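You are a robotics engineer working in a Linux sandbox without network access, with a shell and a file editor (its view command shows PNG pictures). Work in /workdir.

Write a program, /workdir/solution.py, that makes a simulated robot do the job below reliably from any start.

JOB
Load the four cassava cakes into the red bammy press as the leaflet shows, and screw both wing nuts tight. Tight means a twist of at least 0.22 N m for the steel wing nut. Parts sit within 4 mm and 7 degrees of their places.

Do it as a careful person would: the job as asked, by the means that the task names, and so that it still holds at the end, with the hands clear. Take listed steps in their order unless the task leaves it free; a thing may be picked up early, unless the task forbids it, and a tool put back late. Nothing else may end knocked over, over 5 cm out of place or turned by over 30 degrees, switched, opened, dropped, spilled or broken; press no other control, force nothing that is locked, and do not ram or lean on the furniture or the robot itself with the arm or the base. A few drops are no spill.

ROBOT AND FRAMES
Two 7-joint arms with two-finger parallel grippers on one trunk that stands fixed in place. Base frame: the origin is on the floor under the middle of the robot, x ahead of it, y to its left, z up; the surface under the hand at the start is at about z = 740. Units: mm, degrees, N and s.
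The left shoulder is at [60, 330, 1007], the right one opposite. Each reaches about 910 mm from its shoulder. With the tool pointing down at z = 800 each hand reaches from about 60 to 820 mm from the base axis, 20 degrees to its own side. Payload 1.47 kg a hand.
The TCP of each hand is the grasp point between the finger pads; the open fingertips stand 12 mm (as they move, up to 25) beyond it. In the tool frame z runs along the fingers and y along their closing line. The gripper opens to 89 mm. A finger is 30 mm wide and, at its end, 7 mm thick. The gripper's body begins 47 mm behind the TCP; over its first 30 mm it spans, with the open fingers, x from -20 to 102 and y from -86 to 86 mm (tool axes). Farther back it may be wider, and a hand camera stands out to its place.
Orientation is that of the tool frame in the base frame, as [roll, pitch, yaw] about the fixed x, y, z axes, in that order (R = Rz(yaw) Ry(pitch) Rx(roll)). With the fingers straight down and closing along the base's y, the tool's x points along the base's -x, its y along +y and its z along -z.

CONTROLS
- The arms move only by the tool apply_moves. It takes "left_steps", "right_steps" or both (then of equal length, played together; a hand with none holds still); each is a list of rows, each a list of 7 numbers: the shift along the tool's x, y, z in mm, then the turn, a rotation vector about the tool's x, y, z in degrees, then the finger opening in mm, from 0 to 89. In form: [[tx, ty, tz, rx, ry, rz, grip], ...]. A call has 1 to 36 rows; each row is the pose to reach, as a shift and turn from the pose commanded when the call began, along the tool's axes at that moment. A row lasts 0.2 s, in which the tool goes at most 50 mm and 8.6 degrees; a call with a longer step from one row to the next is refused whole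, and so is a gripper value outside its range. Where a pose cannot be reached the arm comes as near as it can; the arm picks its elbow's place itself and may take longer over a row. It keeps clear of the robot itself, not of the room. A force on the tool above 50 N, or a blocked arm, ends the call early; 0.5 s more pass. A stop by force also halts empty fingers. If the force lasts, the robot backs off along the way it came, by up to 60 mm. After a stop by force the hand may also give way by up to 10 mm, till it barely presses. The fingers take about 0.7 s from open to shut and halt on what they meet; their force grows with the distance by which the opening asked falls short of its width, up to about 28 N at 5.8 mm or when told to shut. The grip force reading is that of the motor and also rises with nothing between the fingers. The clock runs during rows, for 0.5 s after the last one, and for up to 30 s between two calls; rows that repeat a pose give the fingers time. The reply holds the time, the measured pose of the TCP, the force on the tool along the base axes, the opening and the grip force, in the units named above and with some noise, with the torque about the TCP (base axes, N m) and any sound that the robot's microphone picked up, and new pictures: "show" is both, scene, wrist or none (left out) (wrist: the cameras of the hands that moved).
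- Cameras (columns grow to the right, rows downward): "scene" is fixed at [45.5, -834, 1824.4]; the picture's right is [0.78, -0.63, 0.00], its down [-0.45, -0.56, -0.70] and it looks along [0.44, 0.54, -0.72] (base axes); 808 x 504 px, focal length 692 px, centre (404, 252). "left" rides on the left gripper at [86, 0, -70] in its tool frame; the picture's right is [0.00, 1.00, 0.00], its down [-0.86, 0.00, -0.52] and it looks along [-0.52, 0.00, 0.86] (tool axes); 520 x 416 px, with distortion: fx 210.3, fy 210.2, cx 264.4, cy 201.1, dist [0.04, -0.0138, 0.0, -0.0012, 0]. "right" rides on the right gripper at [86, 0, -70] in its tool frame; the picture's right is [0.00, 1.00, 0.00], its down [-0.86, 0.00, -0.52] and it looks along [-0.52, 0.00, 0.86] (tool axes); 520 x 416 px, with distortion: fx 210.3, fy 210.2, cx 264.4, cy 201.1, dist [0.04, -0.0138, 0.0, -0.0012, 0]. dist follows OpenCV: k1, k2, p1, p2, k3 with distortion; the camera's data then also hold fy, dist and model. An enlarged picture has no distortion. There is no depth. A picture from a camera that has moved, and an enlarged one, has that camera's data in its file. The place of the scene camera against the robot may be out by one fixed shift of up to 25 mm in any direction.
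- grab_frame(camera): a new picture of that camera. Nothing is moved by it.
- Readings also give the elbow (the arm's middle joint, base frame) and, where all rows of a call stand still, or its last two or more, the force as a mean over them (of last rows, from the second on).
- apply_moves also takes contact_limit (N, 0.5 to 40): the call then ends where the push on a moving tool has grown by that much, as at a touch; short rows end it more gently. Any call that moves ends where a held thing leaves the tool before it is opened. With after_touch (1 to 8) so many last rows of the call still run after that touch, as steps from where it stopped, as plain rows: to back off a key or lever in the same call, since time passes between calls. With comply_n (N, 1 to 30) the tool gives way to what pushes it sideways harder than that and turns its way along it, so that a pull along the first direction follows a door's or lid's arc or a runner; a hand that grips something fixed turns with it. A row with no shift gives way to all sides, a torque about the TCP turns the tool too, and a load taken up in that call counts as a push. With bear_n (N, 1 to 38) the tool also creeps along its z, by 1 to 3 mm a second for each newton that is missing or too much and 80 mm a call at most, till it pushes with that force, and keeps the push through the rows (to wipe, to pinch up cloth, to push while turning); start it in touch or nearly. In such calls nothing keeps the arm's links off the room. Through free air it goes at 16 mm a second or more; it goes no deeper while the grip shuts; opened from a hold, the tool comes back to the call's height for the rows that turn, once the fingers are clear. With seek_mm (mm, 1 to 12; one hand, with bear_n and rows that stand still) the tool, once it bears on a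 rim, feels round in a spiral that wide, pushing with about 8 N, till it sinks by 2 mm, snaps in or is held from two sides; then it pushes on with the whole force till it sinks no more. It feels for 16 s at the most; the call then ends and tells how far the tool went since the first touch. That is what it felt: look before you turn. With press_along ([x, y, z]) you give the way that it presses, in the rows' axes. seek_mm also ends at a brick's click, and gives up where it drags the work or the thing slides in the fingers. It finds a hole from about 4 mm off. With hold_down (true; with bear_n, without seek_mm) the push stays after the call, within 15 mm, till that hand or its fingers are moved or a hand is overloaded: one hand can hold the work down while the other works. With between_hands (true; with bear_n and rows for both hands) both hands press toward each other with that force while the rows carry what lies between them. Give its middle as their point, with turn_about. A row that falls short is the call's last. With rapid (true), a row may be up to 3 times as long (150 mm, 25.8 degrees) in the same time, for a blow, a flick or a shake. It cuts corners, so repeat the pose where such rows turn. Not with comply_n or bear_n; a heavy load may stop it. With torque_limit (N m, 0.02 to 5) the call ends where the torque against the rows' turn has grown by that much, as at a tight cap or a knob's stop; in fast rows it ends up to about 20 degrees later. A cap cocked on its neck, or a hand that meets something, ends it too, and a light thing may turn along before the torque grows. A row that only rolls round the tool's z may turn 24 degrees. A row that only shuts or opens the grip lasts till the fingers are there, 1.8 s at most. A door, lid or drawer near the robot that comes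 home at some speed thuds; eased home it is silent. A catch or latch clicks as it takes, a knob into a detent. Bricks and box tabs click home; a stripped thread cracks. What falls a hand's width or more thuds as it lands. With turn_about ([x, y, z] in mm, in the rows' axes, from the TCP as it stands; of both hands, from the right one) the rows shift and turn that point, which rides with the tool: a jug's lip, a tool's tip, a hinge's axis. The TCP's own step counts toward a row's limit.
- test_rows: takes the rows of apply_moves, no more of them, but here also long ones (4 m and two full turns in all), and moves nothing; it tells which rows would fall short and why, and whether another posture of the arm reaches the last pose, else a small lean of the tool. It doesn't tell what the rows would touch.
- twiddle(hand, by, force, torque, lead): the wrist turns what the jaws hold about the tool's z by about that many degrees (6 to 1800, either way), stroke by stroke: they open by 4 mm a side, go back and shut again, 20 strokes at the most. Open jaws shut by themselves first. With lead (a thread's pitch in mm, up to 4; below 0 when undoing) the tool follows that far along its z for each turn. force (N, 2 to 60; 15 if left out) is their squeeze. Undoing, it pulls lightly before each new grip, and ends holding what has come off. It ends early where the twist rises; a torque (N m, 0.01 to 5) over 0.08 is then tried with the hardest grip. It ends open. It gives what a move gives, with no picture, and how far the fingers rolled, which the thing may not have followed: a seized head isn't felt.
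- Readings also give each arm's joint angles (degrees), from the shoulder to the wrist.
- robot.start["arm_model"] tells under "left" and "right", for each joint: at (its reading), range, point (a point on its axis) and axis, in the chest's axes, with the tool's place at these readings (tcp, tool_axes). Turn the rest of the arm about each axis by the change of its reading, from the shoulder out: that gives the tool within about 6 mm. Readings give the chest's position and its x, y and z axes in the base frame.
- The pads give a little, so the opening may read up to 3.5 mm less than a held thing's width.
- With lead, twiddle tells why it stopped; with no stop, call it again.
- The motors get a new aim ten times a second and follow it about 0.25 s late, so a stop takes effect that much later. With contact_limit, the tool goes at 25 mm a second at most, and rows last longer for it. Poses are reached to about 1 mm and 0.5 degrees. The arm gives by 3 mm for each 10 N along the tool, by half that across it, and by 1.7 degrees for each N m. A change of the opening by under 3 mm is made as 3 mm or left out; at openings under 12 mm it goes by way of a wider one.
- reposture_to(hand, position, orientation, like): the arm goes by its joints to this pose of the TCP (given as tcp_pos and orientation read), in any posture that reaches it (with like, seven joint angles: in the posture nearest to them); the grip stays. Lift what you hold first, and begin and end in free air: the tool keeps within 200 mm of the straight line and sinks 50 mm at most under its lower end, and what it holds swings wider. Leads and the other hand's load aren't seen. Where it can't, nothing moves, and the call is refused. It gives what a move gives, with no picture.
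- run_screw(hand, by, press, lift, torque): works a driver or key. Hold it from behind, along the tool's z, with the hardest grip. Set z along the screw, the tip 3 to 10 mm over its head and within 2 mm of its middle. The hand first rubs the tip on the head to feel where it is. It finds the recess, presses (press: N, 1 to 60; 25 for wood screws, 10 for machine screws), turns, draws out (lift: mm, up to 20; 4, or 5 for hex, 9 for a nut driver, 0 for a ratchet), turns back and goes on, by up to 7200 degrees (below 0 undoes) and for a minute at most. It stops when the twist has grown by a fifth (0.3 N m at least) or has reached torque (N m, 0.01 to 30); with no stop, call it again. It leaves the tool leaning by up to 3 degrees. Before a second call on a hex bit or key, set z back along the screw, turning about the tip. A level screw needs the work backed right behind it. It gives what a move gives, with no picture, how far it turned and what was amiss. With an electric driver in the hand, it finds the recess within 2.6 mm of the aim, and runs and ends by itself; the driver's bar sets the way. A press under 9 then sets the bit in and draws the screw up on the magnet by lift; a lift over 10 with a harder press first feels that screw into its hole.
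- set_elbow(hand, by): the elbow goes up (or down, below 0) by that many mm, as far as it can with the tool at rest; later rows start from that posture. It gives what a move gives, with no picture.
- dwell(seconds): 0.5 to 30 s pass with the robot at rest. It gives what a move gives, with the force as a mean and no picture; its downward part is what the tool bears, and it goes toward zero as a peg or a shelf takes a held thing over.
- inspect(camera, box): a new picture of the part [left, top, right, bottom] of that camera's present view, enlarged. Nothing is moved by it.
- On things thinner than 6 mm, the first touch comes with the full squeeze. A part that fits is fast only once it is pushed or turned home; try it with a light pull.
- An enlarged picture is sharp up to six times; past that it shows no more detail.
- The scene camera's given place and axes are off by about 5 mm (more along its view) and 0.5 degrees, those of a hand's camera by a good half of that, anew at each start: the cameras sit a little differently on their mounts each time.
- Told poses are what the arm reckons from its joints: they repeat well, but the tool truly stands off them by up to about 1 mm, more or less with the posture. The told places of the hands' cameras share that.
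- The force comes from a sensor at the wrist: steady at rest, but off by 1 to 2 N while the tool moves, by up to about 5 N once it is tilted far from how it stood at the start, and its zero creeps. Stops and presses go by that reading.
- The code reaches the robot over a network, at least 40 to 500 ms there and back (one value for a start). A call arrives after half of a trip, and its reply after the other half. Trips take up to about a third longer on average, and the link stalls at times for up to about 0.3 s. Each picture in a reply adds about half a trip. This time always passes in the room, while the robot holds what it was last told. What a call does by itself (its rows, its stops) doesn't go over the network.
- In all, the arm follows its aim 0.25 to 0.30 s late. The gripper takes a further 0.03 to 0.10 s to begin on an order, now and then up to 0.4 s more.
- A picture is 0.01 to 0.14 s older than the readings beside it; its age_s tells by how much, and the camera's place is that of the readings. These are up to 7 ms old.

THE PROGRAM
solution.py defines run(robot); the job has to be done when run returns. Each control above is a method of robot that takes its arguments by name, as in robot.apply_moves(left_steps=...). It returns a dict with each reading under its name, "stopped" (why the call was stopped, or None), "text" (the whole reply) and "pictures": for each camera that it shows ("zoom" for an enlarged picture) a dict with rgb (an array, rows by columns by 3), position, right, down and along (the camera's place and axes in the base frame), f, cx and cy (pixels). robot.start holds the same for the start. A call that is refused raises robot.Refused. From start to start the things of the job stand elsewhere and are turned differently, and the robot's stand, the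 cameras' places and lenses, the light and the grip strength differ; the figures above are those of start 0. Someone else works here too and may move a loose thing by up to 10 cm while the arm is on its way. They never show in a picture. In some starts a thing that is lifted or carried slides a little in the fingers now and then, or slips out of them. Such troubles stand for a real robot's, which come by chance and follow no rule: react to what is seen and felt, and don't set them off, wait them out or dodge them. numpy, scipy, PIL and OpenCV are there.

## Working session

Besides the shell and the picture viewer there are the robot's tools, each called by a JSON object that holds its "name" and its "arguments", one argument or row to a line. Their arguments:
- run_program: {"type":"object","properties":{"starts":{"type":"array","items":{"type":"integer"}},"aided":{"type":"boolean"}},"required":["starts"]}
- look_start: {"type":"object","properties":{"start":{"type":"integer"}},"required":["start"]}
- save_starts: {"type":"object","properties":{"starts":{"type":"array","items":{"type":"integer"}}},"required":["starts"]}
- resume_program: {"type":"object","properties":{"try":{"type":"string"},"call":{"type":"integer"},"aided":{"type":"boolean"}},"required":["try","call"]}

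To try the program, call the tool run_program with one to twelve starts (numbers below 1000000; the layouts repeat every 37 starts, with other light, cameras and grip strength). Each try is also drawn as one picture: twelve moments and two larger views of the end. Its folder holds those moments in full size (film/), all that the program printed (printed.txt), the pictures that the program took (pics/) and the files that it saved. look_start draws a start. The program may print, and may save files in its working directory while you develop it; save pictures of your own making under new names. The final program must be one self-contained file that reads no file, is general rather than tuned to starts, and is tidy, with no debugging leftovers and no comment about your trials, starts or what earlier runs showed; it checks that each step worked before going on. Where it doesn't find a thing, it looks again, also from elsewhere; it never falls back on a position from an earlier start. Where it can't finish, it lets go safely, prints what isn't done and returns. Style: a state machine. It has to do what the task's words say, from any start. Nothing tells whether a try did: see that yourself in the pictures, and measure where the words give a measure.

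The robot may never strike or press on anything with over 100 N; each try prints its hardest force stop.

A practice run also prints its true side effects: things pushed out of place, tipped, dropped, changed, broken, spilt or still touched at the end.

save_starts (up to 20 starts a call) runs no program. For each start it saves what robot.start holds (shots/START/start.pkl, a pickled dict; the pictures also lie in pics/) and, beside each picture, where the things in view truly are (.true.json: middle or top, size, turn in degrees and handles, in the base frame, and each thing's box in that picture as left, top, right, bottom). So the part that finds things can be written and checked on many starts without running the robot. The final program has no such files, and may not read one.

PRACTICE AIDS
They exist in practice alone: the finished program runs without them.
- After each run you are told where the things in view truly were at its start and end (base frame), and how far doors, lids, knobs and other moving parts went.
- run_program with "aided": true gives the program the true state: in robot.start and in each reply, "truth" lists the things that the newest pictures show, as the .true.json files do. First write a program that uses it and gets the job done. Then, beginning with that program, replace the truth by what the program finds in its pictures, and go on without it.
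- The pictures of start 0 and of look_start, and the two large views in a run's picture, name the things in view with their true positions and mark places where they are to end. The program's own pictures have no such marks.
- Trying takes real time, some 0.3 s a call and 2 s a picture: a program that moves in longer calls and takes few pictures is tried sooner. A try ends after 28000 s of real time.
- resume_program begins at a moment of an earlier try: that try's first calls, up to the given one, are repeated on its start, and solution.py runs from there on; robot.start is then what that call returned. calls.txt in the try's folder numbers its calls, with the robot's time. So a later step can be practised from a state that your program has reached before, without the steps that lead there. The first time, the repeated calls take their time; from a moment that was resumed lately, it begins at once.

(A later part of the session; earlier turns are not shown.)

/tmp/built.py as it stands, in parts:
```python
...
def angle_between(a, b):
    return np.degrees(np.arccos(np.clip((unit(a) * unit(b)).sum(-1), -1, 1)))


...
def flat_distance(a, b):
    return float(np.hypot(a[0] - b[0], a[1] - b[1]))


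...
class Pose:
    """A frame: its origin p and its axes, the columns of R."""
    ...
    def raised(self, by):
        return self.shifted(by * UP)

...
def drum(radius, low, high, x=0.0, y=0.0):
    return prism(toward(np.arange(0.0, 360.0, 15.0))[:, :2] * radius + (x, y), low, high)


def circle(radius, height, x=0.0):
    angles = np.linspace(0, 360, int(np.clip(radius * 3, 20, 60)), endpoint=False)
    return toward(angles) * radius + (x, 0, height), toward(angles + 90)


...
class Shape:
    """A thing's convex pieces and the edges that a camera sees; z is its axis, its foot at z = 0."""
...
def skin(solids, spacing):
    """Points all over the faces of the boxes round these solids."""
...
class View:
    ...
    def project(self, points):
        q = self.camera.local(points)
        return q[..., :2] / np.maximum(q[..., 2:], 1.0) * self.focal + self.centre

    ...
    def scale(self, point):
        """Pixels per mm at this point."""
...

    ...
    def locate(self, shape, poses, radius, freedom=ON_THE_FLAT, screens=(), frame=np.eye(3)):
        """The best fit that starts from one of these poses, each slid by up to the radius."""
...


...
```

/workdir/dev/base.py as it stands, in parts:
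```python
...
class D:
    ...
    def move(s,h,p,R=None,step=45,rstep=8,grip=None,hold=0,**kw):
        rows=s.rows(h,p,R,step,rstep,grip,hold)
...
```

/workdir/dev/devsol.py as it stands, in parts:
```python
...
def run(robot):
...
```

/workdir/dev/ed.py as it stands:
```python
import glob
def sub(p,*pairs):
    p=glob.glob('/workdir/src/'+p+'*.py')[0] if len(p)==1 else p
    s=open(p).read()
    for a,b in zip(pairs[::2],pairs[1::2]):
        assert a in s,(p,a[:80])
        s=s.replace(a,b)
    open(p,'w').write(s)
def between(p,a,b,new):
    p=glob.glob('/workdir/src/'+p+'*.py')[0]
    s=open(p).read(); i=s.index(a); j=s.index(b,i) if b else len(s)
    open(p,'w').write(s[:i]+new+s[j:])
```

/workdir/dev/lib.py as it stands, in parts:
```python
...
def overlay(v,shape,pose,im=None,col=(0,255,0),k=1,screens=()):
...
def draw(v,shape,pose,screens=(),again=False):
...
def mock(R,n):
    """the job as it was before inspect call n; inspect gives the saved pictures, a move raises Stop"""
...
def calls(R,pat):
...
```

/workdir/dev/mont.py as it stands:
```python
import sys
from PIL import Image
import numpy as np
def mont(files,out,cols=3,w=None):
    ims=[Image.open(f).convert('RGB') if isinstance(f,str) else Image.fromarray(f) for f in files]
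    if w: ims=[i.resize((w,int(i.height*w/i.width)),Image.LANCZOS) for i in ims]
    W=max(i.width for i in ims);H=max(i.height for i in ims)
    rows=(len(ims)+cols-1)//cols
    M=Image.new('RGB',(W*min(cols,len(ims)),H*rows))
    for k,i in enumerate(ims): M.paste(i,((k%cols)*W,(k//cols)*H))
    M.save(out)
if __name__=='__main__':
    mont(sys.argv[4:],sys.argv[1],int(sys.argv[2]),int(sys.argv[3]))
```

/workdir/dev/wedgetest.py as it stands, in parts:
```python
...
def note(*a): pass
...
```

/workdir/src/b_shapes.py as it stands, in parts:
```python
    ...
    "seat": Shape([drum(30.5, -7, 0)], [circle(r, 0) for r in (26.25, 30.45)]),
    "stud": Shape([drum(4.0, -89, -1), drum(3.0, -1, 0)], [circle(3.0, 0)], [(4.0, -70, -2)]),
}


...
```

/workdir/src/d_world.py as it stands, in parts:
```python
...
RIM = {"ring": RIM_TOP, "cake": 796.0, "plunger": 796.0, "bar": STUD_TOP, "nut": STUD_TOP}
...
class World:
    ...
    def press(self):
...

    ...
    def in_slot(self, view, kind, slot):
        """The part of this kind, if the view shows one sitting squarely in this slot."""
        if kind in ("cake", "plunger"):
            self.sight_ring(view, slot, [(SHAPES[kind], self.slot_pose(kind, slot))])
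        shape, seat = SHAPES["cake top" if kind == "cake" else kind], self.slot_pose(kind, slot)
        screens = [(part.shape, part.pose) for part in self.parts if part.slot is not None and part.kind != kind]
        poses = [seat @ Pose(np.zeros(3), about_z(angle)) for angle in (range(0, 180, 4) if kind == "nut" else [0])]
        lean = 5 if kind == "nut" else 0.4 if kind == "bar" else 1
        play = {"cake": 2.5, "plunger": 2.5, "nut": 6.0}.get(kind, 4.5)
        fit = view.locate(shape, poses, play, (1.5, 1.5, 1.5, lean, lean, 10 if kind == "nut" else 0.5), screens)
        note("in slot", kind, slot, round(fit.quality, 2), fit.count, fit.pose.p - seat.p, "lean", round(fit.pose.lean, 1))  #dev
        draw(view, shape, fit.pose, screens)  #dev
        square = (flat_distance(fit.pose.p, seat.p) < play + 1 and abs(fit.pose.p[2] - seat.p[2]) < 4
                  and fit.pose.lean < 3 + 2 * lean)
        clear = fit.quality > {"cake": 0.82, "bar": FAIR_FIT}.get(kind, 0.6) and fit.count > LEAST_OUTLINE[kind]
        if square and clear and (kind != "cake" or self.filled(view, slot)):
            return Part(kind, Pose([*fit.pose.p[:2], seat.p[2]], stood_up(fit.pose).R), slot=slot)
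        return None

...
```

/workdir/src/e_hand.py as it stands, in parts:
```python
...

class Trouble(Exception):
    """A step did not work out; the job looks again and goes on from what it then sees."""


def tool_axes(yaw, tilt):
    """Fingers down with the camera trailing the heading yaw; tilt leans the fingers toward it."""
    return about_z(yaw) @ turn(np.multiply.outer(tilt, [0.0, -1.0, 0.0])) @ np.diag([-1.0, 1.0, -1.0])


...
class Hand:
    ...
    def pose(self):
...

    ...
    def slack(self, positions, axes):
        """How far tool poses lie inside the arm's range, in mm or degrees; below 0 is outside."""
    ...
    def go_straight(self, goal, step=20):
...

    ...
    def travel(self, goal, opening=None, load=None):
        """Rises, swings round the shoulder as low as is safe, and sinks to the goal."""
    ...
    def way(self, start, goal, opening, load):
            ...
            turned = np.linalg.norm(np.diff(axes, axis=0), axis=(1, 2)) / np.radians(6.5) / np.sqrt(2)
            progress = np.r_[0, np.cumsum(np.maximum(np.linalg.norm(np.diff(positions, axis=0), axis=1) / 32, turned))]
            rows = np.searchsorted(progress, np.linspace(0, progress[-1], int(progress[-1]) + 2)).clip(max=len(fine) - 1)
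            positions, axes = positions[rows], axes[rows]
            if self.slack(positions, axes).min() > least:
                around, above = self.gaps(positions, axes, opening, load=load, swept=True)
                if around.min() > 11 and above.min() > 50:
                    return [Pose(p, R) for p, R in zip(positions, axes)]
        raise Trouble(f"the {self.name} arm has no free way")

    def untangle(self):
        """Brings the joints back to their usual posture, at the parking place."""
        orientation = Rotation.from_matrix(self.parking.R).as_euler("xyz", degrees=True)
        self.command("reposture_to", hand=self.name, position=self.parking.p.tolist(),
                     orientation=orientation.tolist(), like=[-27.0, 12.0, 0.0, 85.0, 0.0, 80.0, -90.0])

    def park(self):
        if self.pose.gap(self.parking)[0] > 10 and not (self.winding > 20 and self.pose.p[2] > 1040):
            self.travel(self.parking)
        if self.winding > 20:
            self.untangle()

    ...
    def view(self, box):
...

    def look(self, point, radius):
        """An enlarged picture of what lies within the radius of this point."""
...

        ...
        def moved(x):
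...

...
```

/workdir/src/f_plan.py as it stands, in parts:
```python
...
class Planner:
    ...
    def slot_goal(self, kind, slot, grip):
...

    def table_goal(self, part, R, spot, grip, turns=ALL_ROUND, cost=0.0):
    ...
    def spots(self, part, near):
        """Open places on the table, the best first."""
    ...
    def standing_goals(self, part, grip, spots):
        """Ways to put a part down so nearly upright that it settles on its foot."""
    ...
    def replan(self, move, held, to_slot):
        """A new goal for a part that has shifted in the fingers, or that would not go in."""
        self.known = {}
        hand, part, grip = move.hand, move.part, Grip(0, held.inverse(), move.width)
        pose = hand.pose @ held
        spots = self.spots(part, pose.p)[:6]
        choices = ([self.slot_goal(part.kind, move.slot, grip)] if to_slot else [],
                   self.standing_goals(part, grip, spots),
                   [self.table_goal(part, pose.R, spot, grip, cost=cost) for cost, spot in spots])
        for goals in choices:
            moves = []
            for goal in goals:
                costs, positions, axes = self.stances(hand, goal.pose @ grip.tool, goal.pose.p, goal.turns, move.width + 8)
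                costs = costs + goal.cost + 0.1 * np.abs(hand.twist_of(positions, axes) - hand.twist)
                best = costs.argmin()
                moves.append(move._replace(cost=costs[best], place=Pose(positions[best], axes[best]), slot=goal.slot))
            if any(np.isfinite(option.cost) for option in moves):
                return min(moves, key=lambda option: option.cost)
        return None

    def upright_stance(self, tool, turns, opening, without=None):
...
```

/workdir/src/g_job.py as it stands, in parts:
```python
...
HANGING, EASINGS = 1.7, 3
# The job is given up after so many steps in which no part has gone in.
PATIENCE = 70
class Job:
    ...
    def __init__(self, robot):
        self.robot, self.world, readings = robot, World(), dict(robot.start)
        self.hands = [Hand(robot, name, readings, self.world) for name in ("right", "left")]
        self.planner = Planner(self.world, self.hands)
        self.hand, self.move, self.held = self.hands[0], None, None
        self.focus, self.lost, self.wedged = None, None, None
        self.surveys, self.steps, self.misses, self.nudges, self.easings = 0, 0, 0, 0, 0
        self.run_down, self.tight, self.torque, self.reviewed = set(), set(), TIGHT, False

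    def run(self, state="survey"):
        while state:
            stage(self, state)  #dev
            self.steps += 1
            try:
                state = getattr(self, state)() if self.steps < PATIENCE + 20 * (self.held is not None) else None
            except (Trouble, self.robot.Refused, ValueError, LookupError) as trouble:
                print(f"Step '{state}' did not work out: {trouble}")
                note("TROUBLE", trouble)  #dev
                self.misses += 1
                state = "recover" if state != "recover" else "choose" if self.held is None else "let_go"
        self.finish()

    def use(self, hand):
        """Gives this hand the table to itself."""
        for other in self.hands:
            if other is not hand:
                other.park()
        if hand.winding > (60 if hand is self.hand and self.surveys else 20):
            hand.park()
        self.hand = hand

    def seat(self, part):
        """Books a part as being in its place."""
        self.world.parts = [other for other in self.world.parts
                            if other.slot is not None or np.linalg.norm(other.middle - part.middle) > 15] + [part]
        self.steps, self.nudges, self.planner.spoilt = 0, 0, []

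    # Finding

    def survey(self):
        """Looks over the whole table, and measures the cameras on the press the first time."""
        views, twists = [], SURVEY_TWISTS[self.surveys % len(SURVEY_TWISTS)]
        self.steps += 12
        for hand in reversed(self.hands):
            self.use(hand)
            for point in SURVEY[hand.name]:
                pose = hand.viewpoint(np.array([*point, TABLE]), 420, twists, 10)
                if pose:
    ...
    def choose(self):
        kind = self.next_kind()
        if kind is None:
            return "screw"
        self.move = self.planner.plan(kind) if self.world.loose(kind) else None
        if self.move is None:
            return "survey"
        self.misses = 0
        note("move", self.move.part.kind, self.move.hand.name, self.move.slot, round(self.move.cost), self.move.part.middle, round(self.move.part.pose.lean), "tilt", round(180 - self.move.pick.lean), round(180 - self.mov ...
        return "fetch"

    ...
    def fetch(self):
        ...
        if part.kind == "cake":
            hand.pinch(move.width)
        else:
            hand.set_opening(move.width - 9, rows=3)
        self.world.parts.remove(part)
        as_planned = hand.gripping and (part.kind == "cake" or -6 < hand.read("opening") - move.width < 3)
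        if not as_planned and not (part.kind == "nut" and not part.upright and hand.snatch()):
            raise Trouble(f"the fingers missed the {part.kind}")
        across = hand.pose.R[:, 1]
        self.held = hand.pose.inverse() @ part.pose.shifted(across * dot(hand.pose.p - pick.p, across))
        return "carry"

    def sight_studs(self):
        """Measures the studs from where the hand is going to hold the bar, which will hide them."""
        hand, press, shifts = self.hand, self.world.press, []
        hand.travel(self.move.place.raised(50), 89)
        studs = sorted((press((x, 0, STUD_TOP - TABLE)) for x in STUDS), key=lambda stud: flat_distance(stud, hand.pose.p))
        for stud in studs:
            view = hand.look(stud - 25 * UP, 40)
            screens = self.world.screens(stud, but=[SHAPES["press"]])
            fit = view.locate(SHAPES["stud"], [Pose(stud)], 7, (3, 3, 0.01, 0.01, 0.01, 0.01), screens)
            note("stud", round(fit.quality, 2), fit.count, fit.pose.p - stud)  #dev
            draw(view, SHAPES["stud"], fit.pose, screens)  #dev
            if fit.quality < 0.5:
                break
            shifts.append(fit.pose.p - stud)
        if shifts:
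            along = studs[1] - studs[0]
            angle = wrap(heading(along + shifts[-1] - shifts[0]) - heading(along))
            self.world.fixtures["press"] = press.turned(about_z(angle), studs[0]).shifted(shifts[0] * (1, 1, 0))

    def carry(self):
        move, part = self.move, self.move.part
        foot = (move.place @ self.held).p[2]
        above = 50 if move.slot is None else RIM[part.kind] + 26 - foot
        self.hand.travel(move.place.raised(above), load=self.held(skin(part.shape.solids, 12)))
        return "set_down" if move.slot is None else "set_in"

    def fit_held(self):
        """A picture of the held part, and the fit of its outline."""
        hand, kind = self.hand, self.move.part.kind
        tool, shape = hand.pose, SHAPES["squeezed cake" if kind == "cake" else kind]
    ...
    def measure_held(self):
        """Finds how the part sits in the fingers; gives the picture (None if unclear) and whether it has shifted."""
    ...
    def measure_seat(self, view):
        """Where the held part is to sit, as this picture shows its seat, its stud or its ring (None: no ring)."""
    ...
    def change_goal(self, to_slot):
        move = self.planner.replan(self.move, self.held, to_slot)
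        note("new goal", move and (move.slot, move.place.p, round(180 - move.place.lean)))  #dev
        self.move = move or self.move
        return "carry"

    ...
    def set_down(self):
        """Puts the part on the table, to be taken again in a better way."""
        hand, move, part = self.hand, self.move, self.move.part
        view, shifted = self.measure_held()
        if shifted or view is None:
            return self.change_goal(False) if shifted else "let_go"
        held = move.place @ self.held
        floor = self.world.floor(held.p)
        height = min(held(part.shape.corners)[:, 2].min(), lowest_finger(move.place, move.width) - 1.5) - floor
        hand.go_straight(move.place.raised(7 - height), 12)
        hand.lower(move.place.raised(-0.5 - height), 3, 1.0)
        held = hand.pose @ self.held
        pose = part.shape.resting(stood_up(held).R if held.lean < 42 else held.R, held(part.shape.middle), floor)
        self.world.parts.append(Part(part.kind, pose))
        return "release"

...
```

```bash
cd /workdir && cat > dev/studtop.py <<'E'
import sys; sys.path.insert(0,'/workdir/dev')
from lib import *
top=Shape(SHAPES['stud'].solids,[circle(3.0,0)])
for R in sorted(glob.glob('runs/04[234]_*')+glob.glob('runs/037_*')):
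    ns=calls(R,'# stud')
    if not ns: continue
    n0=ns[0]; out=[]
    try: job=mock(R,n0)
    except Exception as e: print(R,'skip',e); continue
    hand=job.move.hand; press=job.world.press
    studs = sorted((press((x, 0, STUD_TOP - TABLE)) for x in STUDS), key=lambda stud: flat_distance(stud, hand.pose.p))
    for stud in studs:
        try: view=hand.look(stud-25*UP,40)
        except Stop: break
        screens=job.world.screens(stud,but=[SHAPES['press']])
        a,b=(view.locate(s,[Pose(stud)],7,(3,3,.01,.01,.01,.01),screens) for s in (SHAPES['stud'],top))
        out.append(f"ang {angle_between(view.eye-stud,UP):4.1f} full {a.quality:.2f}/{a.count} top {b.quality:.2f}/{b.count} d {flat_distance(a.pose.p,b.pose.p):.1f}")
    print(R[5:].ljust(14),' | '.join(out))
E
python dev/studtop.py 2>&1 | tail -60; grep -n "def observe" -A48 src/d_world.py
```

```text
037_start297   ang  2.6 full 0.93/30 top 1.00/20 d 0.0 | ang 69.4 full 0.92/71 top 0.80/20 d 0.0
037_start299   ang  3.4 full 1.00/20 top 1.00/20 d 0.0 | ang 68.1 full 0.97/39 top 0.00/0 d 6.1
037_start300   ang  2.9 full 1.00/28 top 1.00/20 d 0.0 | ang 69.2 full 0.96/70 top 0.85/20 d 0.1
037_start301   ang  3.0 full 1.00/20 top 1.00/20 d 0.0 | ang 69.3 full 0.93/70 top 0.80/20 d 0.1
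037_start302   ang  3.6 full 1.00/32 top 1.00/20 d 0.2 | ang 68.4 full 0.89/44 top 0.00/0 d 2.2
037_start304   ang  3.9 full 0.56/32 top 0.60/20 d 0.3 | ang 69.3 full 0.90/70 top 0.00/0 d 3.3
037_start306   ang  1.3 full 0.50/20 top 0.50/20 d 0.0 | ang 69.5 full 0.89/66 top 0.65/20 d 0.0
037_start308   ang  0.4 full 1.00/20 top 1.00/20 d 0.0 | ang 70.2 full 0.89/70 top 0.75/20 d 0.1
037_start309   ang  2.8 full 1.00/20 top 1.00/20 d 0.0 | ang 68.6 full 0.94/52 top 0.00/0 d 3.6
037_start311   ang  1.5 full 1.00/20 top 1.00/20 d 0.0 | ang 68.2 full 0.97/39 top 0.00/0 d 6.6
037_start313   ang  2.5 full 1.00/20 top 1.00/20 d 0.0 | ang 69.2 full 0.98/51 top 0.00/0 d 7.0
037_start315   ang  1.1 full 1.00/20 top 1.00/20 d 0.0 | ang 68.6 full 1.00/40 top 0.00/0 d 4.5
042_start427   ang  2.0 full 0.63/30 top 0.50/20 d 0.2 | ang 69.0 full 0.96/48 top 0.00/0 d 6.7
042_start465   ang  1.6 full 1.00/20 top 1.00/20 d 0.0 | ang 69.4 full 0.90/69 top 0.80/20 d 0.1
042_start503   ang  2.3 full 1.00/20 top 1.00/20 d 0.0 | ang 69.0 full 0.91/70 top 0.70/20 d 0.1
042_start541   ang  1.6 full 1.00/20 top 1.00/20 d 0.0 | ang 69.1 full 0.93/71 top 0.80/20 d 0.1
042_start579   ang  0.8 full 1.00/20 top 1.00/20 d 0.0 | ang 69.2 full 0.93/70 top 0.75/20 d 6.4
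042_start617   ang  1.3 full 1.00/20 top 1.00/20 d 0.0 | ang 68.4 full 1.00/44 top 0.00/0 d 7.4
042_start655   ang  0.6 full 1.00/20 top 1.00/20 d 0.0 | ang 70.0 full 0.91/70 top 0.80/20 d 0.0
042_start693   ang  1.8 full 1.00/20 top 1.00/20 d 0.0 | ang 69.4 full 0.90/72 top 0.80/20 d 0.1
042_start731   ang  4.1 full 0.86/36 top 1.00/20 d 0.0
042_start769   ang  2.9 full 1.00/28 top 1.00/20 d 0.0 | ang 69.5 full 0.90/71 top 0.75/20 d 0.0
042_start807   ang  1.1 full 1.00/20 top 1.00/20 d 0.0 | ang 69.1 full 0.91/70 top 1.00/20 d 0.0
042_start845   ang  3.0 full 0.94/32 top 1.00/20 d 0.0 | ang 69.6 full 0.89/70 top 0.70/20 d 7.6
043_start1002  ang  1.9 full 1.00/20 top 1.00/20 d 0.0 | ang 69.1 full 0.91/69 top 0.75/20 d 0.1
043_start1004  ang  3.0 full 0.97/30 top 1.00/20 d 0.0 | ang 69.4 full 0.94/70 top 0.80/20 d 0.1
043_start1006  ang  2.6 full 0.93/28 top 1.00/20 d 0.0 | ang 68.2 full 0.95/37 top 0.00/0 d 3.6
043_start1009  ang  4.3 full 0.97/32 top 1.00/20 d 0.1 | ang 69.0 full 0.94/70 top 0.80/20 d 0.1
043_start1012  ang  2.7 full 0.97/32 top 0.60/20 d 0.8 | ang 69.0 full 0.73/66 top 0.80/20 d 0.1
043_start1015  ang  1.2 full 1.00/20 top 1.00/20 d 0.0 | ang 69.4 full 0.93/72 top 0.85/20 d 0.0
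043_start1019  ang  2.4 full 1.00/20 top 1.00/20 d 0.0 | ang 68.4 full 1.00/40 top 0.00/0 d 6.2
043_start1022  ang  0.3 full 1.00/20 top 1.00/20 d 0.0 | ang 68.9 full 0.83/52 top 0.00/0 d 3.4
043_start1024  ang  2.0 full 1.00/20 top 1.00/20 d 0.0 | ang 69.6 full 0.93/70 top 0.75/20 d 0.1
043_start1026  ang  2.3 full 1.00/20 top 1.00/20 d 0.0 | ang 70.2 full 0.90/70 top 0.75/20 d 0.1
043_start1029  ang  2.1 full 0.60/20 top 0.60/20 d 0.0 | ang 68.7 full 0.85/46 top 0.00/0 d 5.5
043_start731   ang  4.1 full 0.91/34 top 1.00/20 d 0.0 | ang 69.0 full 0.90/68 top 0.65/17 d 0.1
044_start2073  ang  1.5 full 1.00/20 top 1.00/20 d 0.0 | ang 68.9 full 0.96/52 top 0.00/0 d 5.5
044_start2111  ang  3.0 full 0.97/30 top 1.00/20 d 0.0 | ang 69.2 full 0.90/72 top 0.80/20 d 0.0
044_start2150  ang  1.4 full 1.00/20 top 1.00/20 d 0.0 | ang 68.7 full 0.85/41 top 0.00/0 d 4.6
044_start2190  ang  2.5 full 1.00/20 top 1.00/20 d 0.0 | ang 69.7 full 0.90/70 top 0.75/20 d 0.0
044_start2228  ang  1.2 full 1.00/20 top 1.00/20 d 0.0 | ang 69.0 full 1.00/50 top 0.00/0 d 3.0
044_start2267  ang  3.4 full 0.94/32 top 1.00/20 d 0.0 | ang 68.8 full 0.97/38 top 0.00/0 d 5.1
044_start2305  ang  3.4 full 0.91/34 top 1.00/20 d 0.0 | ang 69.2 full 0.95/44 top 0.00/0 d 2.9
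044_start2344  ang  1.8 full 0.47/30 top 0.50/20 d 0.2
044_start2382  ang  2.3 full 1.00/20 top 1.00/20 d 0.0 | ang 69.0 full 0.96/70 top 0.80/20 d 0.0
044_start2421  ang  0.3 full 1.00/20 top 1.00/20 d 0.0 | ang 68.9 full 0.95/38 top 0.00/0 d 3.7
044_start2460  ang  1.6 full 1.00/20 top 1.00/20 d 0.0 | ang 69.4 full 0.91/70 top 0.65/20 d 0.1
314:    def observe(self, view):
315-        """Brings the loose parts up to date: those that are there, gone or new in this view."""
316-        doubted = []
317-        for part in self.loose():
318-            inside = view.contains(view.project(part.pose(part.shape.corners)))
319-            slant = angle_between(view.eye - part.middle, UP)
320-            if (inside.mean() < 0.45 and not view.contains(view.project(part.middle))
321-                    or view.scale(part.middle) < 0.6 or slant > 72):
322-                continue
323-            fit = self.refit(view, part)
324-            if fit.quality > (FAIR_FIT if part.propped or part.kind == "nut" else GOOD_FIT):
325-                part.last_view = view
326-                sharpness = view.scale(part.middle) * fit.quality * np.sqrt(fit.count)
327-                if sharpness > 0.7 * part.sharpness or fit.pose.gap(part.pose)[0] > 2:
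328-                    part.pose, part.sharpness = fit.pose, sharpness
329-            elif (part.kind != "bar" and inside.all() and slant < 58
330-                  and fit.count > 0.75 * len(part.shape.outline(fit.pose, view.eye)[0])):
331-                doubted.append(part)
332-        self.parts = [part for part in self.parts if part not in doubted]
333-        self.find_small_things(view)
334-        clutter = self.clutter(view)
335-        self.parts += [part for part in doubted
336-                       if clutter[view.cover(part.shape.solids, part.pose, 1)].mean() > 0.12]
337-
338-    def patches(self, view):
339-        """The unexplained patches of a picture, the largest first."""
340-        mask = without_lines(view, self.clutter(view)).astype(np.uint8)
341-        count, labels = cv2.connectedComponents(cv2.dilate(mask, np.ones((7, 7), np.uint8)))
342-        found = []
343-        for label in range(1, count):
344-            pixels = np.nonzero((labels == label) & (mask > 0))
345-            spots = view.lift(np.c_[pixels[::-1]], TABLE + 18)
346-            at = (spots.min(0) + spots.max(0)) / 2
347-            patch = Patch(at, flat_norm(spots - at).max(), len(spots) / view.scale(at) ** 2, pixels)
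348-            if 7 < patch.size < 110 and patch.area > 30 and self.on_table(at):
349-                found.append(patch)
350-        return sorted(found, key=lambda patch: -patch.area)
351-
352-    def find_small_things(self, view, lost=None):
353-        """Tries the outlines of the small parts on each patch; of a lost kind, in any pose."""
354-        tried = []
355-        while len(tried) < (4 if lost else 30) and lost in (None, *self.missing()):
356-            fresh = [patch for patch in self.patches(view) if all(flat_distance(patch.at, old) > 3 for old in tried)]
357-            if not fresh:
358-                return
359-            tried.append(fresh[0].at)
360-            part = self.identify_lost(view, lost, fresh[0]) if lost else self.identify(view, fresh[0])
361-            if part:
362-                part.last_view = view
```

```bash
cd /workdir && cat > dev/studpic.py <<'E'
import sys; sys.path.insert(0,'/workdir/dev')
from lib import *
ims=[]
for r in '037_start304 037_start306 042_start427 043_start1029 044_start2344 043_start1012 044_start2382 042_start731'.split():
    R='runs/'+r; n0=calls(R,'# stud')[0]; job=mock(R,n0)
    hand=job.move.hand; press=job.world.press
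    stud = min((press((x, 0, STUD_TOP - TABLE)) for x in STUDS), key=lambda stud: flat_distance(stud, hand.pose.p))
    view=hand.look(stud-25*UP,40)
    a=view.locate(SHAPES['stud'],[Pose(stud)],7,(3,3,.01,.01,.01,.01),job.world.screens(stud,but=[SHAPES['press']]))
    im=overlay(view,SHAPES['stud'],a.pose,k=3)
    c=((view.project(a.pose.p)+.5)*3).astype(int)
    im=cv2.copyMakeBorder(im,200,200,200,200,0)[c[1]:c[1]+400,c[0]:c[0]+400].copy()
    cv2.putText(im,f'{r} {a.quality:.2f}',(5,20),0,.6,(255,255,0),2); ims.append(im)
    print(r,view.scale(stud),a.pose.p-stud)
Image.fromarray(np.vstack([np.hstack(ims[:4]),np.hstack(ims[4:])])).save('view/studs.png')
E
python dev/studpic.py
```

```text
037_start304 6.1549761376977346 [1.29 0.9  0.  ]
037_start306 6.519605350688685 [-1.04 -2.    0.  ]
042_start427 6.200448145679009 [ 1.17 -3.08  0.  ]
043_start1029 6.121573067531175 [ 0.26 -0.15  0.  ]
044_start2344 6.579598214996616 [ 1.08 -3.22 -0.  ]
043_start1012 6.143519246503357 [ 0.8  -2.37  0.  ]
044_start2382 6.19595405595537 [-0.56  2.39 -0.  ]
042_start731 6.109047188481955 [-3.3   1.83  0.  ]
```

View /workdir/view/studs.png

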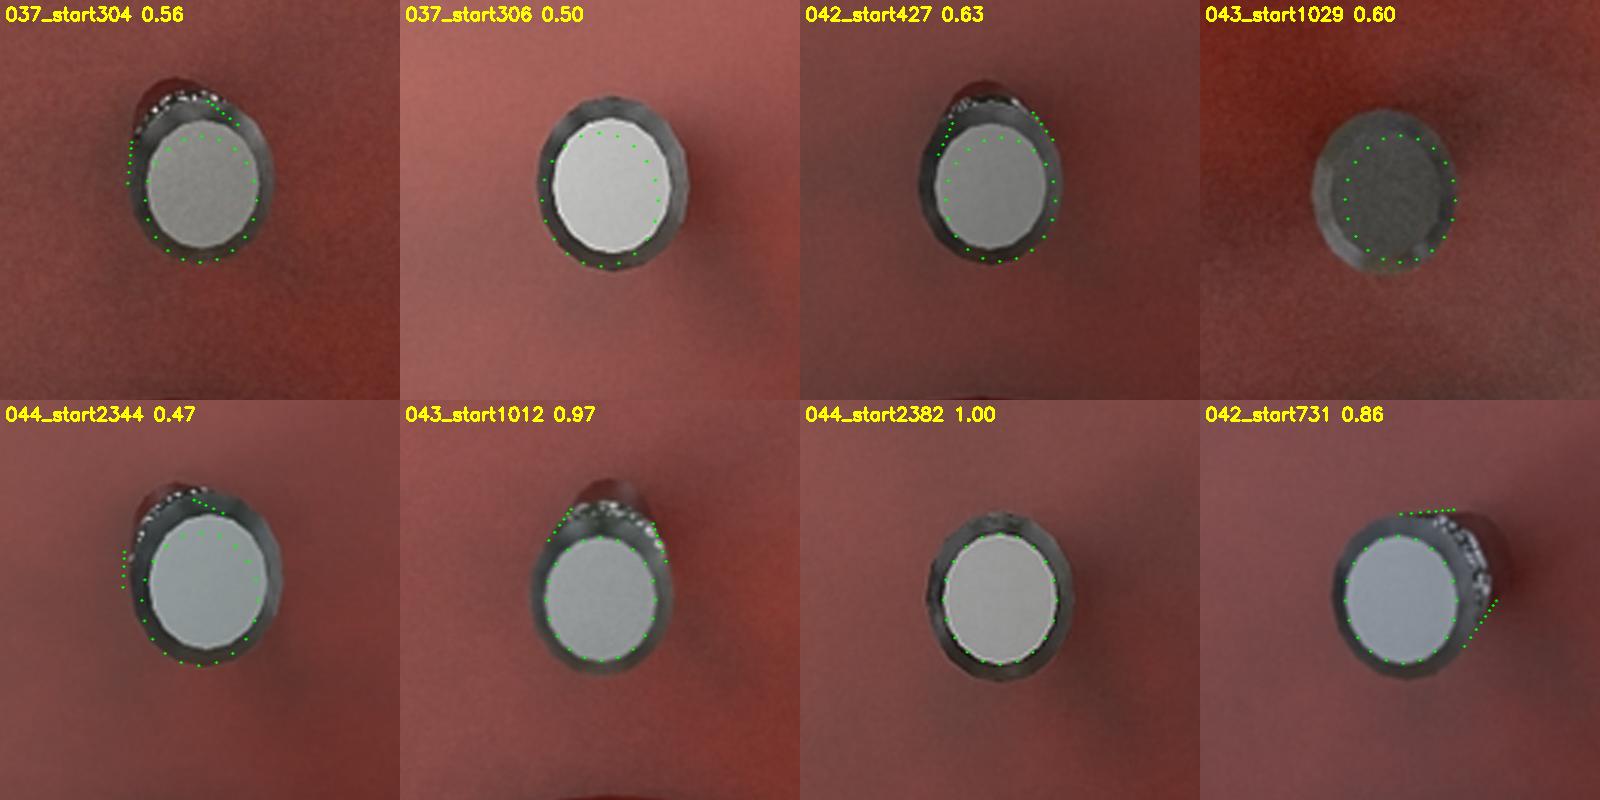

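```bash
cd /workdir && cat > dev/studtop.py <<'E'
import sys; sys.path.insert(0,'/workdir/dev')
from lib import *
import lib
old=Shape(SHAPES['stud'].solids,[circle(3.0,0)],[(4.0,-70,-2)])
new=Shape(SHAPES['stud'].solids,[circle(3.0,0),circle(4.0,-1)],[(4.0,-70,-2)])
lib.draw=lambda *a,**k: None
for R in sorted(glob.glob('runs/04[234]_*')+glob.glob('runs/037_*')):
    ns=calls(R,'# stud')
    if not ns: continue
    n0=ns[0]; out=[]
    job=mock(R,n0)
    hand=job.move.hand; press=job.world.press
    studs = sorted((press((x, 0, STUD_TOP - TABLE)) for x in STUDS), key=lambda stud: flat_distance(stud, hand.pose.p))
    for stud in studs:
        try: view=hand.look(stud-25*UP,40)
        except Stop: break
        screens=job.world.screens(stud,but=[SHAPES['press']])
        a,b=(view.locate(s,[Pose(stud)],7,(3,3,.01,.01,.01,.01),screens) for s in (old,new))
        out.append(f"{a.quality:.2f}>{b.quality:.2f} d{flat_distance(a.pose.p,b.pose.p):.1f}")
    out.append('nuts')
    for n in calls(R,'# target'):
        job=mock(R,n)
        if job.move.part.kind!='nut': continue
        OUT=[]; lib.note=lambda *a: OUT.append(a)
        try: view,_=job.measure_held()
        except (Stop,Trouble): continue
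        if view is None: continue
        r=[]
        for s in (old,new):
            SHAPES['stud']=s; r.append((job.measure_seat(view),OUT[-1][1]))
        out.append(f"{r[0][1]:.2f}>{r[1][1]:.2f} d{flat_distance(r[0][0].p,r[1][0].p):.1f}")
    print(R[5:].ljust(14),' | '.join(out))
E
python dev/studtop.py 2>&1 | tail -60
```

```text
037_start297   0.93>0.94 d0.1 | 0.92>0.74 d0.0 | nuts | 0.84>0.69 d0.0
037_start299   1.00>1.00 d0.1 | 0.97>0.97 d0.0 | nuts | 0.82>0.69 d0.0 | 0.82>0.44 d2.2
037_start300   1.00>1.00 d0.0 | 0.96>0.77 d0.0 | nuts | 0.94>0.71 d0.1 | 0.96>0.73 d0.0
037_start301   1.00>1.00 d0.0 | 0.93>0.79 d6.0 | nuts | 0.88>0.77 d0.1 | 0.86>0.69 d0.4
037_start302   1.00>0.96 d0.3 | 0.89>0.89 d0.0 | nuts | 0.96>0.79 d0.2 | 0.96>0.73 d0.1
037_start304   0.56>0.92 d0.8 | 0.90>0.80 d3.0 | nuts | 0.89>0.67 d0.1 | 0.83>0.76 d0.1
037_start306   0.50>1.00 d0.9 | 0.89>0.82 d0.2 | nuts | 0.93>0.75 d0.0 | 0.97>0.75 d0.1
037_start308   1.00>1.00 d0.0 | 0.89>0.73 d0.1 | nuts | 0.89>0.69 d0.0 | 0.75>0.71 d0.2
037_start309   1.00>1.00 d0.0 | 0.94>0.94 d0.0 | nuts | 0.86>0.77 d0.3 | 0.71>0.65 d0.2
037_start311   1.00>1.00 d0.0 | 0.97>0.97 d0.0 | nuts | 0.87>0.73 d0.0 | 0.84>0.69 d0.0
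037_start313   1.00>1.00 d0.0 | 0.98>0.82 d9.5 | nuts | 0.96>0.81 d0.0 | 0.93>0.79 d0.0
037_start315   1.00>1.00 d0.0 | 1.00>1.00 d0.0 | nuts | 0.86>0.69 d0.1 | 0.96>0.73 d0.0
042_start427   0.63>0.98 d0.9 | 0.96>0.96 d0.0 | nuts | 0.97>0.74 d0.1 | 0.93>0.81 d0.0
042_start465   1.00>1.00 d0.0 | 0.90>0.78 d6.7 | nuts | 0.81>0.75 d0.0 | 0.71>0.60 d0.3
042_start503   1.00>1.00 d0.0 | 0.91>0.72 d0.1 | nuts | 0.89>0.77 d0.0 | 0.93>0.73 d0.0
042_start541   1.00>1.00 d0.0 | 0.93>0.75 d0.0 | nuts | 0.96>0.77 d0.0 | 0.79>0.71 d0.2
042_start579   1.00>1.00 d0.0 | 0.93>0.83 d6.1 | nuts | 0.90>0.72 d0.0 | 0.87>0.76 d0.0
042_start617   1.00>0.97 d0.0 | 1.00>1.00 d0.0 | nuts | 0.91>0.66 d0.0 | 0.69>0.57 d0.2
042_start655   1.00>1.00 d0.0 | 0.91>0.75 d0.0 | nuts | 0.91>0.74 d0.0 | 0.87>0.79 d0.1
042_start693   1.00>0.97 d0.1 | 0.90>0.74 d0.1 | nuts | 0.91>0.71 d0.0 | 0.86>0.67 d0.1
042_start731   0.86>0.86 d0.0 | nuts | 0.95>0.74 d0.0 | 0.81>0.61 d0.1
042_start769   1.00>0.97 d0.1 | 0.90>0.75 d0.0 | nuts | 0.82>0.69 d0.2 | 0.86>0.77 d0.0
042_start807   1.00>1.00 d0.0 | 0.91>0.75 d0.0 | nuts | 0.89>0.65 d0.1 | 0.86>0.73 d0.0
042_start845   0.94>0.94 d0.0 | 0.89>0.77 d3.1 | nuts | 1.00>0.71 d0.0 | 0.86>0.67 d0.1
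043_start1002  1.00>1.00 d0.1 | 0.91>0.76 d0.0 | nuts | 0.91>0.70 d0.0 | 0.93>0.65 d0.0
043_start1004  0.97>0.98 d0.0 | 0.94>0.81 d2.9 | nuts | 0.93>0.77 d0.1 | 0.82>0.65 d0.1
043_start1006  0.93>0.96 d0.1 | 0.95>0.95 d0.0 | nuts | 0.96>0.79 d0.1 | 0.94>0.75 d0.1
043_start1009  0.97>0.94 d0.1 | 0.94>0.80 d0.1 | nuts | 0.89>0.77 d0.0 | 0.68>0.65 d0.2
043_start1012  0.97>0.92 d0.1 | 0.73>0.61 d0.1 | nuts | 0.93>0.72 d0.1 | 0.83>0.82 d0.0
043_start1015  1.00>1.00 d0.0 | 0.93>0.76 d0.0 | nuts | 0.53>0.53 d1.2 | 0.71>0.67 d0.0
043_start1019  1.00>1.00 d0.0 | 1.00>1.00 d0.0 | nuts | 0.86>0.69 d0.1 | 0.89>0.79 d0.1
043_start1022  1.00>1.00 d0.0 | 0.83>0.83 d0.0 | nuts | 0.96>0.69 d0.0 | 0.68>0.56 d0.1
043_start1024  1.00>1.00 d0.0 | 0.93>0.76 d0.4 | nuts | 0.94>0.77 d0.0 | 0.86>0.69 d0.1
043_start1026  1.00>1.00 d0.0 | 0.90>0.75 d0.1 | nuts | 0.86>0.73 d0.0 | 0.85>0.72 d0.1
043_start1029  0.60>0.97 d0.9 | 0.85>0.85 d0.0 | nuts | 0.86>0.67 d0.2 | 0.89>0.77 d0.0
043_start731   0.91>0.89 d0.0 | 0.90>0.74 d2.6 | nuts | 0.88>0.76 d0.0 | 0.84>0.75 d0.0
044_start2073  1.00>1.00 d0.0 | 0.96>0.89 d6.3 | nuts | 0.82>0.71 d0.5 | 0.97>0.79 d0.0
044_start2111  0.97>0.90 d0.1 | 0.90>0.75 d0.0 | nuts | 0.97>0.78 d0.0 | 0.84>0.65 d0.1
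044_start2150  1.00>1.00 d0.0 | 0.85>0.85 d0.0 | nuts | 0.97>0.76 d0.0 | 0.89>0.69 d0.1
044_start2190  1.00>1.00 d0.0 | 0.90>0.77 d6.8 | nuts | 1.00>0.75 d0.0 | 0.84>0.74 d0.0
044_start2228  1.00>1.00 d0.0 | 1.00>1.00 d0.0 | nuts | 0.89>0.71 d0.1 | 0.82>0.67 d0.0
044_start2267  0.94>0.94 d0.0 | 0.97>0.97 d0.0 | nuts | 0.96>0.75 d0.1 | 0.83>0.68 d0.1
044_start2305  0.91>0.96 d0.0 | 0.95>0.95 d0.0 | nuts | 0.82>0.60 d0.0 | 0.84>0.71 d0.0
044_start2344  0.47>0.90 d0.9 | nuts
044_start2382  1.00>1.00 d0.0 | 0.96>0.77 d0.0 | nuts | 0.93>0.79 d0.0 | 0.84>0.65 d0.0
044_start2421  1.00>1.00 d0.0 | 0.95>0.95 d0.0 | nuts | 0.54>0.41 d4.1 | 0.82>0.69 d0.2
044_start2460  1.00>1.00 d0.0 | 0.91>0.80 d6.4 | nuts | 0.86>0.71 d0.1 | 0.94>0.74 d0.0
```

```bash
cd /workdir && python - <<'E'
import sys; sys.path.insert(0,'dev')
from ed import *
sub('b','''    "stud": Shape([drum(4.0, -89, -1), drum(3.0, -1, 0)], [circle(3.0, 0)], [(4.0, -70, -2)]),
''','''    "stud": Shape([drum(4.0, -89, -1), drum(3.0, -1, 0)], [circle(3.0, 0)], [(4.0, -70, -2)]),
    "stud from above": Shape([drum(4.0, -89, -1), drum(3.0, -1, 0)], [circle(3.0, 0), circle(4.0, -1)]),
''')
sub('e','''def tool_axes(''','''class NoWay(Trouble):
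    """An arm has found no free way to its goal, and has not moved."""


def tool_axes(''',
'''raise Trouble(f"the {self.name} arm has no free way")''','''raise NoWay(f"the {self.name} arm has no free way")''',
'''        """Brings the joints back to their usual posture, at the parking place."""
''','''        """Brings the joints back to their usual posture, at the parking place."""
        if self.pose.p[2] < CLEAR_HEIGHT:
            self.go_straight(self.pose.raised(CLEAR_HEIGHT + 10 - self.pose.p[2]))
''',
'''        if self.pose.gap(self.parking)[0] > 10 and not (self.winding > 20 and self.pose.p[2] > 1040):
            self.travel(self.parking)
        if self.winding > 20:
''','''        try:
            if self.pose.gap(self.parking)[0] > 10 and not (self.winding > 20 and self.pose.p[2] > CLEAR_HEIGHT):
                self.travel(self.parking)
        except NoWay:
            self.untangle()
        if self.winding > 20:
''',
'''class Trouble(Exception):''','''# From this height on an arm may swing by its joints.
CLEAR_HEIGHT = 1020.0


class Trouble(Exception):''')
sub('f','''        spots = self.spots(part, pose.p)[:6]
        choices = ([self.slot_goal(part.kind, move.slot, grip)] if to_slot else [],
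                   self.standing_goals(part, grip, spots),
                   [self.table_goal(part, pose.R, spot, grip, cost=cost) for cost, spot in spots])
''','''        spots = self.spots(part, pose.p)[:6]
        choices = ([self.slot_goal(part.kind, move.slot, grip)] if to_slot else [],
                   self.standing_goals(part, grip, spots),
                   [self.table_goal(part, pose.R, spot, grip, cost=cost) for cost, spot in spots],
                   [self.table_goal(part, part.pose.R, part.middle, grip, np.zeros(1))])
''','''                return min(moves, key=lambda option: option.cost)
        return None
''','''                return min(moves, key=lambda option: option.cost)
        return move._replace(place=move.pick, slot=None)
''','''"""A new goal for a part that has shifted in the fingers, or that would not go in."""''',
'''"""A new goal for a part that has shifted in the fingers or would not go in; at worst, where it was taken."""''')
sub('g','''        self.surveys, self.steps, self.misses, self.nudges, self.easings = 0, 0, 0, 0, 0
''','''        self.surveys, self.steps, self.misses, self.replans, self.nudges, self.easings = 0, 0, 0, 0, 0, 0
''','''def run(self, state="survey"):''','''def run(self, state="prepare"):''',
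'''        for other in self.hands:
            if other is not hand:
                other.park()
        if hand.winding > (60 if hand is self.hand and self.surveys else 20):
            hand.park()
''','''        for other in self.hands:
            if other is not hand:
                other.park()
        if hand.winding > 60:
            hand.park()
''','''    # Finding

''','''    def prepare(self):
        """Brings both arms from wherever they start into their usual posture."""
        for hand in self.hands:
            hand.park()
        return "survey"

    # Finding

''','''        self.misses = 0
        note("move"''','''        self.misses, self.replans = 0, 0
        note("move"''',
'''        across = hand.pose.R[:, 1]
''','''        across, self.move = hand.pose.R[:, 1], move._replace(pick=pick)
''',
'''            fit = view.locate(SHAPES["stud"], [Pose(stud)], 7, (3, 3, 0.01, 0.01, 0.01, 0.01), screens)
''','''            shape = SHAPES["stud from above" if angle_between(view.eye - stud, UP) < 12 else "stud"]
            fit = view.locate(shape, [Pose(stud)], 7, (3, 3, 0.01, 0.01, 0.01, 0.01), screens)
''','''draw(view, SHAPES["stud"], fit.pose, screens)''','''draw(view, shape, fit.pose, screens)''',
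'''    def carry(self):
        move, part = self.move, self.move.part
        foot = (move.place @ self.held).p[2]
        above = 50 if move.slot is None else RIM[part.kind] + 26 - foot
        self.hand.travel(move.place.raised(above), load=self.held(skin(part.shape.solids, 12)))
''','''    def carry(self):
        """Takes the part over its goal; under the bar it leaves what room it can for an end that sags."""
        hand, move, part = self.hand, self.move, self.move.part
        foot = (move.place @ self.held).p[2]
        goal = move.place.raised(50 if move.slot is None else RIM[part.kind] + 26 - foot)
        rooms = (60, 45, 30, 15) if part.kind == "bar" and not self.misses else ()
        room = next((room for room in rooms if hand.slack(goal.raised(room).p, goal.R) > 0), 0)
        load = self.held(skin(part.shape.solids, 12))
        hand.travel(goal.raised(room), load=np.vstack([load, load - room * UP @ goal.R]))
''',
'''        move = self.planner.replan(self.move, self.held, to_slot)
        note("new goal", move and (move.slot, move.place.p, round(180 - move.place.lean)))  #dev
        self.move = move or self.move
''','''        self.replans += 1
        self.move = self.planner.replan(self.move, self.held, to_slot and self.replans <= REPLANS)
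        note("new goal", self.move.slot, self.move.place.p, round(180 - self.move.place.lean))  #dev
''',
'''            return self.change_goal(False) if shifted else "let_go"
''','''            return self.change_goal(False) if shifted and self.replans <= 2 * REPLANS else "let_go"
''',
'''# The job is given up after''','''# A part that shifts in the fingers more often than this is put down and taken anew.
REPLANS = 2
# The job is given up after''')
E
cat dev/devsol.py; sed -n 1,140p src/d_world.py
```

```text
import sys; sys.path.insert(0,'/workdir/dev')
import harness
from harness import *
sources(globals()); harness.NS=globals()
RESUME=None
ONLY=None
if ONLY:
    Job.next_kind=lambda self: next((k for k in ONLY.split(',') if self.world.free_slots(k)),None)
    Job.screw=lambda self: None
    Job.finish=lambda self: print('left',[k for k in ONLY.split(',') if self.world.free_slots(k)])
def run(robot):
    robot=Spy(robot)
    if RESUME:
        old,state=restore(RESUME)
        fresh=Job.__new__(Job); r=type('R',(),{'start':old.hands[0].readings})(); Job.__init__(fresh,r)
        for k,v in vars(fresh).items():
            if not hasattr(old,k): setattr(old,k,v)
        for h,g in zip(old.hands,fresh.hands):
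            h.parking=g.parking
            for k,v in vars(g).items():
                if not hasattr(h,k): setattr(h,k,v)
        for p in old.world.parts:
            if not hasattr(p,'propped'): p.propped=False
        old.run(state)
    else: Job(robot).run()
    print('real',round(time.time()-robot.t0),round(robot.real),'calls',robot.n)
# ---------------------------------------------------------------- what stands on the table

COUNT = {"ring": 4, "cake": 4, "plunger": 4, "bar": 1, "nut": 2}
# In the press: the height of a part's foot, and of the rim that it has to pass.
FOOT = {"ring": PLATE_TOP, "cake": PLATE_TOP, "plunger": 782.0, "bar": 822.0, "nut": 846.6}
RIM = {"ring": RIM_TOP, "cake": 796.0, "plunger": 796.0, "bar": STUD_TOP, "nut": STUD_TOP}
# How a part can lie when it has fallen over: the lean of its axis, and its roll about that axis.
FALLEN = {"ring": ((90, 0),), "cake": ((90, 0),), "plunger": ((90, 0), (111, 0)),
          "nut": ((90, 0), (90, 19), (90, -19), (122, 0))}
GOOD_FIT, FAIR_FIT = 0.55, 0.48
# A part counts as being in its slot only if so many points of its outline are in view.
LEAST_OUTLINE = {"ring": 100, "cake": 25, "plunger": 60, "bar": 100, "nut": 70}

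Patch = namedtuple("Patch", "at size area pixels")

CELL = 3.0
MAP = np.stack(np.meshgrid(np.arange(150, 1080, CELL), np.arange(-990, 690, CELL), 0.0, indexing="ij"), -1)[:, :, 0]


def top_view(views, test, z):
    """A map of the level z: the share of views whose colour there passes the test (NaN: unseen)."""
    votes, seen = np.zeros(MAP.shape[:2]), np.zeros(MAP.shape[:2])
    for view in views:
        pixels = view.project(MAP + z * UP)
        inside = view.contains(pixels)
        votes += inside * test(*np.moveaxis(view.sample(view.field("colour"), pixels), -1, 0))
        seen += inside
    return np.where(seen > 0, votes / np.maximum(seen, 1), np.nan)


def best_rectangle(image, half_length, half_width, angles, allowed=True):
    """The pose of the rectangle that best fits a patch of a map, its middle where allowed, and how well it does."""
    image = np.nan_to_num(image, nan=0.3).astype(np.float32)
    reach = int((np.hypot(half_length, half_width) + 20) / CELL)
    line = np.arange(-reach, reach + 1) * CELL
    grid = np.stack(np.meshgrid(line, line, 0.0, indexing="ij"), -1)[:, :, 0]

    def match(angle):
        outside = (np.abs(grid @ about_z(angle))[..., :2] - (half_length, half_width)).max(-1)
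        inner = np.clip(0.5 - outside / CELL, 0, 1) * (outside > -20)
        band = np.clip(0.5 + outside / CELL, 0, 1) * (outside < 14)
        scores = cv2.filter2D(image, -1, (inner / inner.sum() - band / band.sum()).astype(np.float32)) * allowed
        return scores.max(), angle, np.unravel_index(scores.argmax(), scores.shape)

    rough = max(match(angle) for angle in angles)[1]
    score, angle, cell = max(match(angle) for angle in rough + np.arange(-2.5, 2.6, 0.5))
    return Pose(MAP[cell] + TABLE * UP, about_z(angle)), score


def drain_holes(view, press):
    """The drain holes that a picture shows: their places on the press and their pixels."""
    red, scale = cv2.GaussianBlur(view.rgb[..., 0], (0, 0), 0.6), view.scale(press.p)
    darkness = (1 - red / (cv2.medianBlur(red, 2 * int(5 * scale) + 1) + 1.0)).astype(np.float32)
    spots = np.minimum(cv2.GaussianBlur(darkness, (0, 0), 0.6 * scale), 0.25)
    shifts, places, pixels = disc(13, 0.6), [], []
    for seat in SEATS:
        holes = toward(np.arange(0.0, 360, 60)) * DRAIN_RADIUS + (seat, 0, PLATE_TOP - TABLE)
        shift = shifts[view.sample(spots, view.project(press(holes) + shifts[:, None])).sum(1).argmax()]
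        found = []
        for hole in holes:
            pixel, reach = view.project(press(hole) + shift), int(3.6 * view.scale(press(hole))) + 1
            if view.contains(pixel, reach + 1):
                u, v = pixel.round().astype(int) - reach
                patch = darkness[v:v + 2 * reach + 1, u:u + 2 * reach + 1]
                weights = np.clip(patch / max(patch.max(), 1e-3) - 0.35, 0, 0.4)
                if patch.max() > 0.2 and weights.sum() - weights[1:-1, 1:-1].sum() < 0.1:
                    found.append((hole, np.tensordot(np.indices(patch.shape)[::-1], weights, 2) / weights.sum() + (u, v)))
        if len(found) >= 4:
            places += [hole for hole, _ in found]
            pixels += [pixel for _, pixel in found]
    return np.array(places), np.array(pixels)


def looks_like(view, kind, pose):
    """Whether the picture has the colour of this kind of part where it would be, or the bar's holes."""
    covered = view.cover(SHAPES[kind].solids, pose)
    for shape, place in view.screens:
        covered &= ~view.cover(shape.solids, place)
    if not covered.any():
        return False
    if kind == "bar":
        return view.fit(SHAPES["bar end"], pose, (1, 1, 0.01, 0.01, 0.01, 0.01)).quality > 0.4
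    if kind == "cake" and np.median(view.field("colour")[covered]) < 0.95:
        return False
    red, _, blue = np.median(view.field("soft")[covered], axis=0) + 4
    low, high = {"plunger": (1.35, 9), "cake": (0.85, 1.6), "nut": (0.6, 1.45)}.get(kind, (0, 99))
    return low < red / blue < high


def foreign(view, bed, scale):
    """Mask of what lies on the red press or the brown bar and is not of its colour."""
    red, green, blue = np.moveaxis(np.log(view.field("colour")), -1, 0)
    kernel = np.ones((int(5 * scale) + 1,) * 2, np.uint8)
    bed = cv2.erode(bed.astype(np.uint8), kernel) > 0
    if not bed.any():
        return bed
    pale = red - green < 0.35 * np.median((red - green)[bed])
    yellow = green - blue > np.median((green - blue)[bed]) + 0.25
    return cv2.morphologyEx((bed & (pale | yellow)).astype(np.uint8), cv2.MORPH_OPEN, kernel[::2, ::2]) > 0


def without_lines(view, mask):
    """The mask of edges without the long straight ones, such as those of shadows."""
    blur = 12 * np.clip(view.scale(view.lift(view.limits / 2, TABLE)), 1, 4)
    weights = np.dstack([unit(view.field("grain")) * mask[..., None], mask]).astype(np.float32)
    weights = cv2.GaussianBlur(weights, (0, 0), blur)
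    return mask & (flat_norm(weights) < 0.8 * weights[..., 2])


def stood_up(pose):
    """The pose turned upright about its foot, the shortest way."""
    return pose.turned(turn(unit(np.cross(pose.axis, UP)) * pose.lean), pose.p)


class Part:
    """A ring, cake, plunger, bar or nut; slot is its place in the press once it sits there."""

    def __init__(self, kind, pose, sharpness=0.0, slot=None, propped=False):
        self.kind, self.shape, self.pose = kind, SHAPES[kind], pose
        self.sharpness, self.slot, self.propped, self.last_view = sharpness, slot, propped, None

    @property
    def middle(self):
        return self.pose(self.shape.middle)

    @property
    def upright(self):
        return self.pose.lean < 25


class World:
    """The press, the tray, the leaflet and the parts, as the pictures have shown them."""

    def __init__(self):
        self.fixtures, self.parts = {}, []

    @property
    def press(self):
        return self.fixtures["press"]
```

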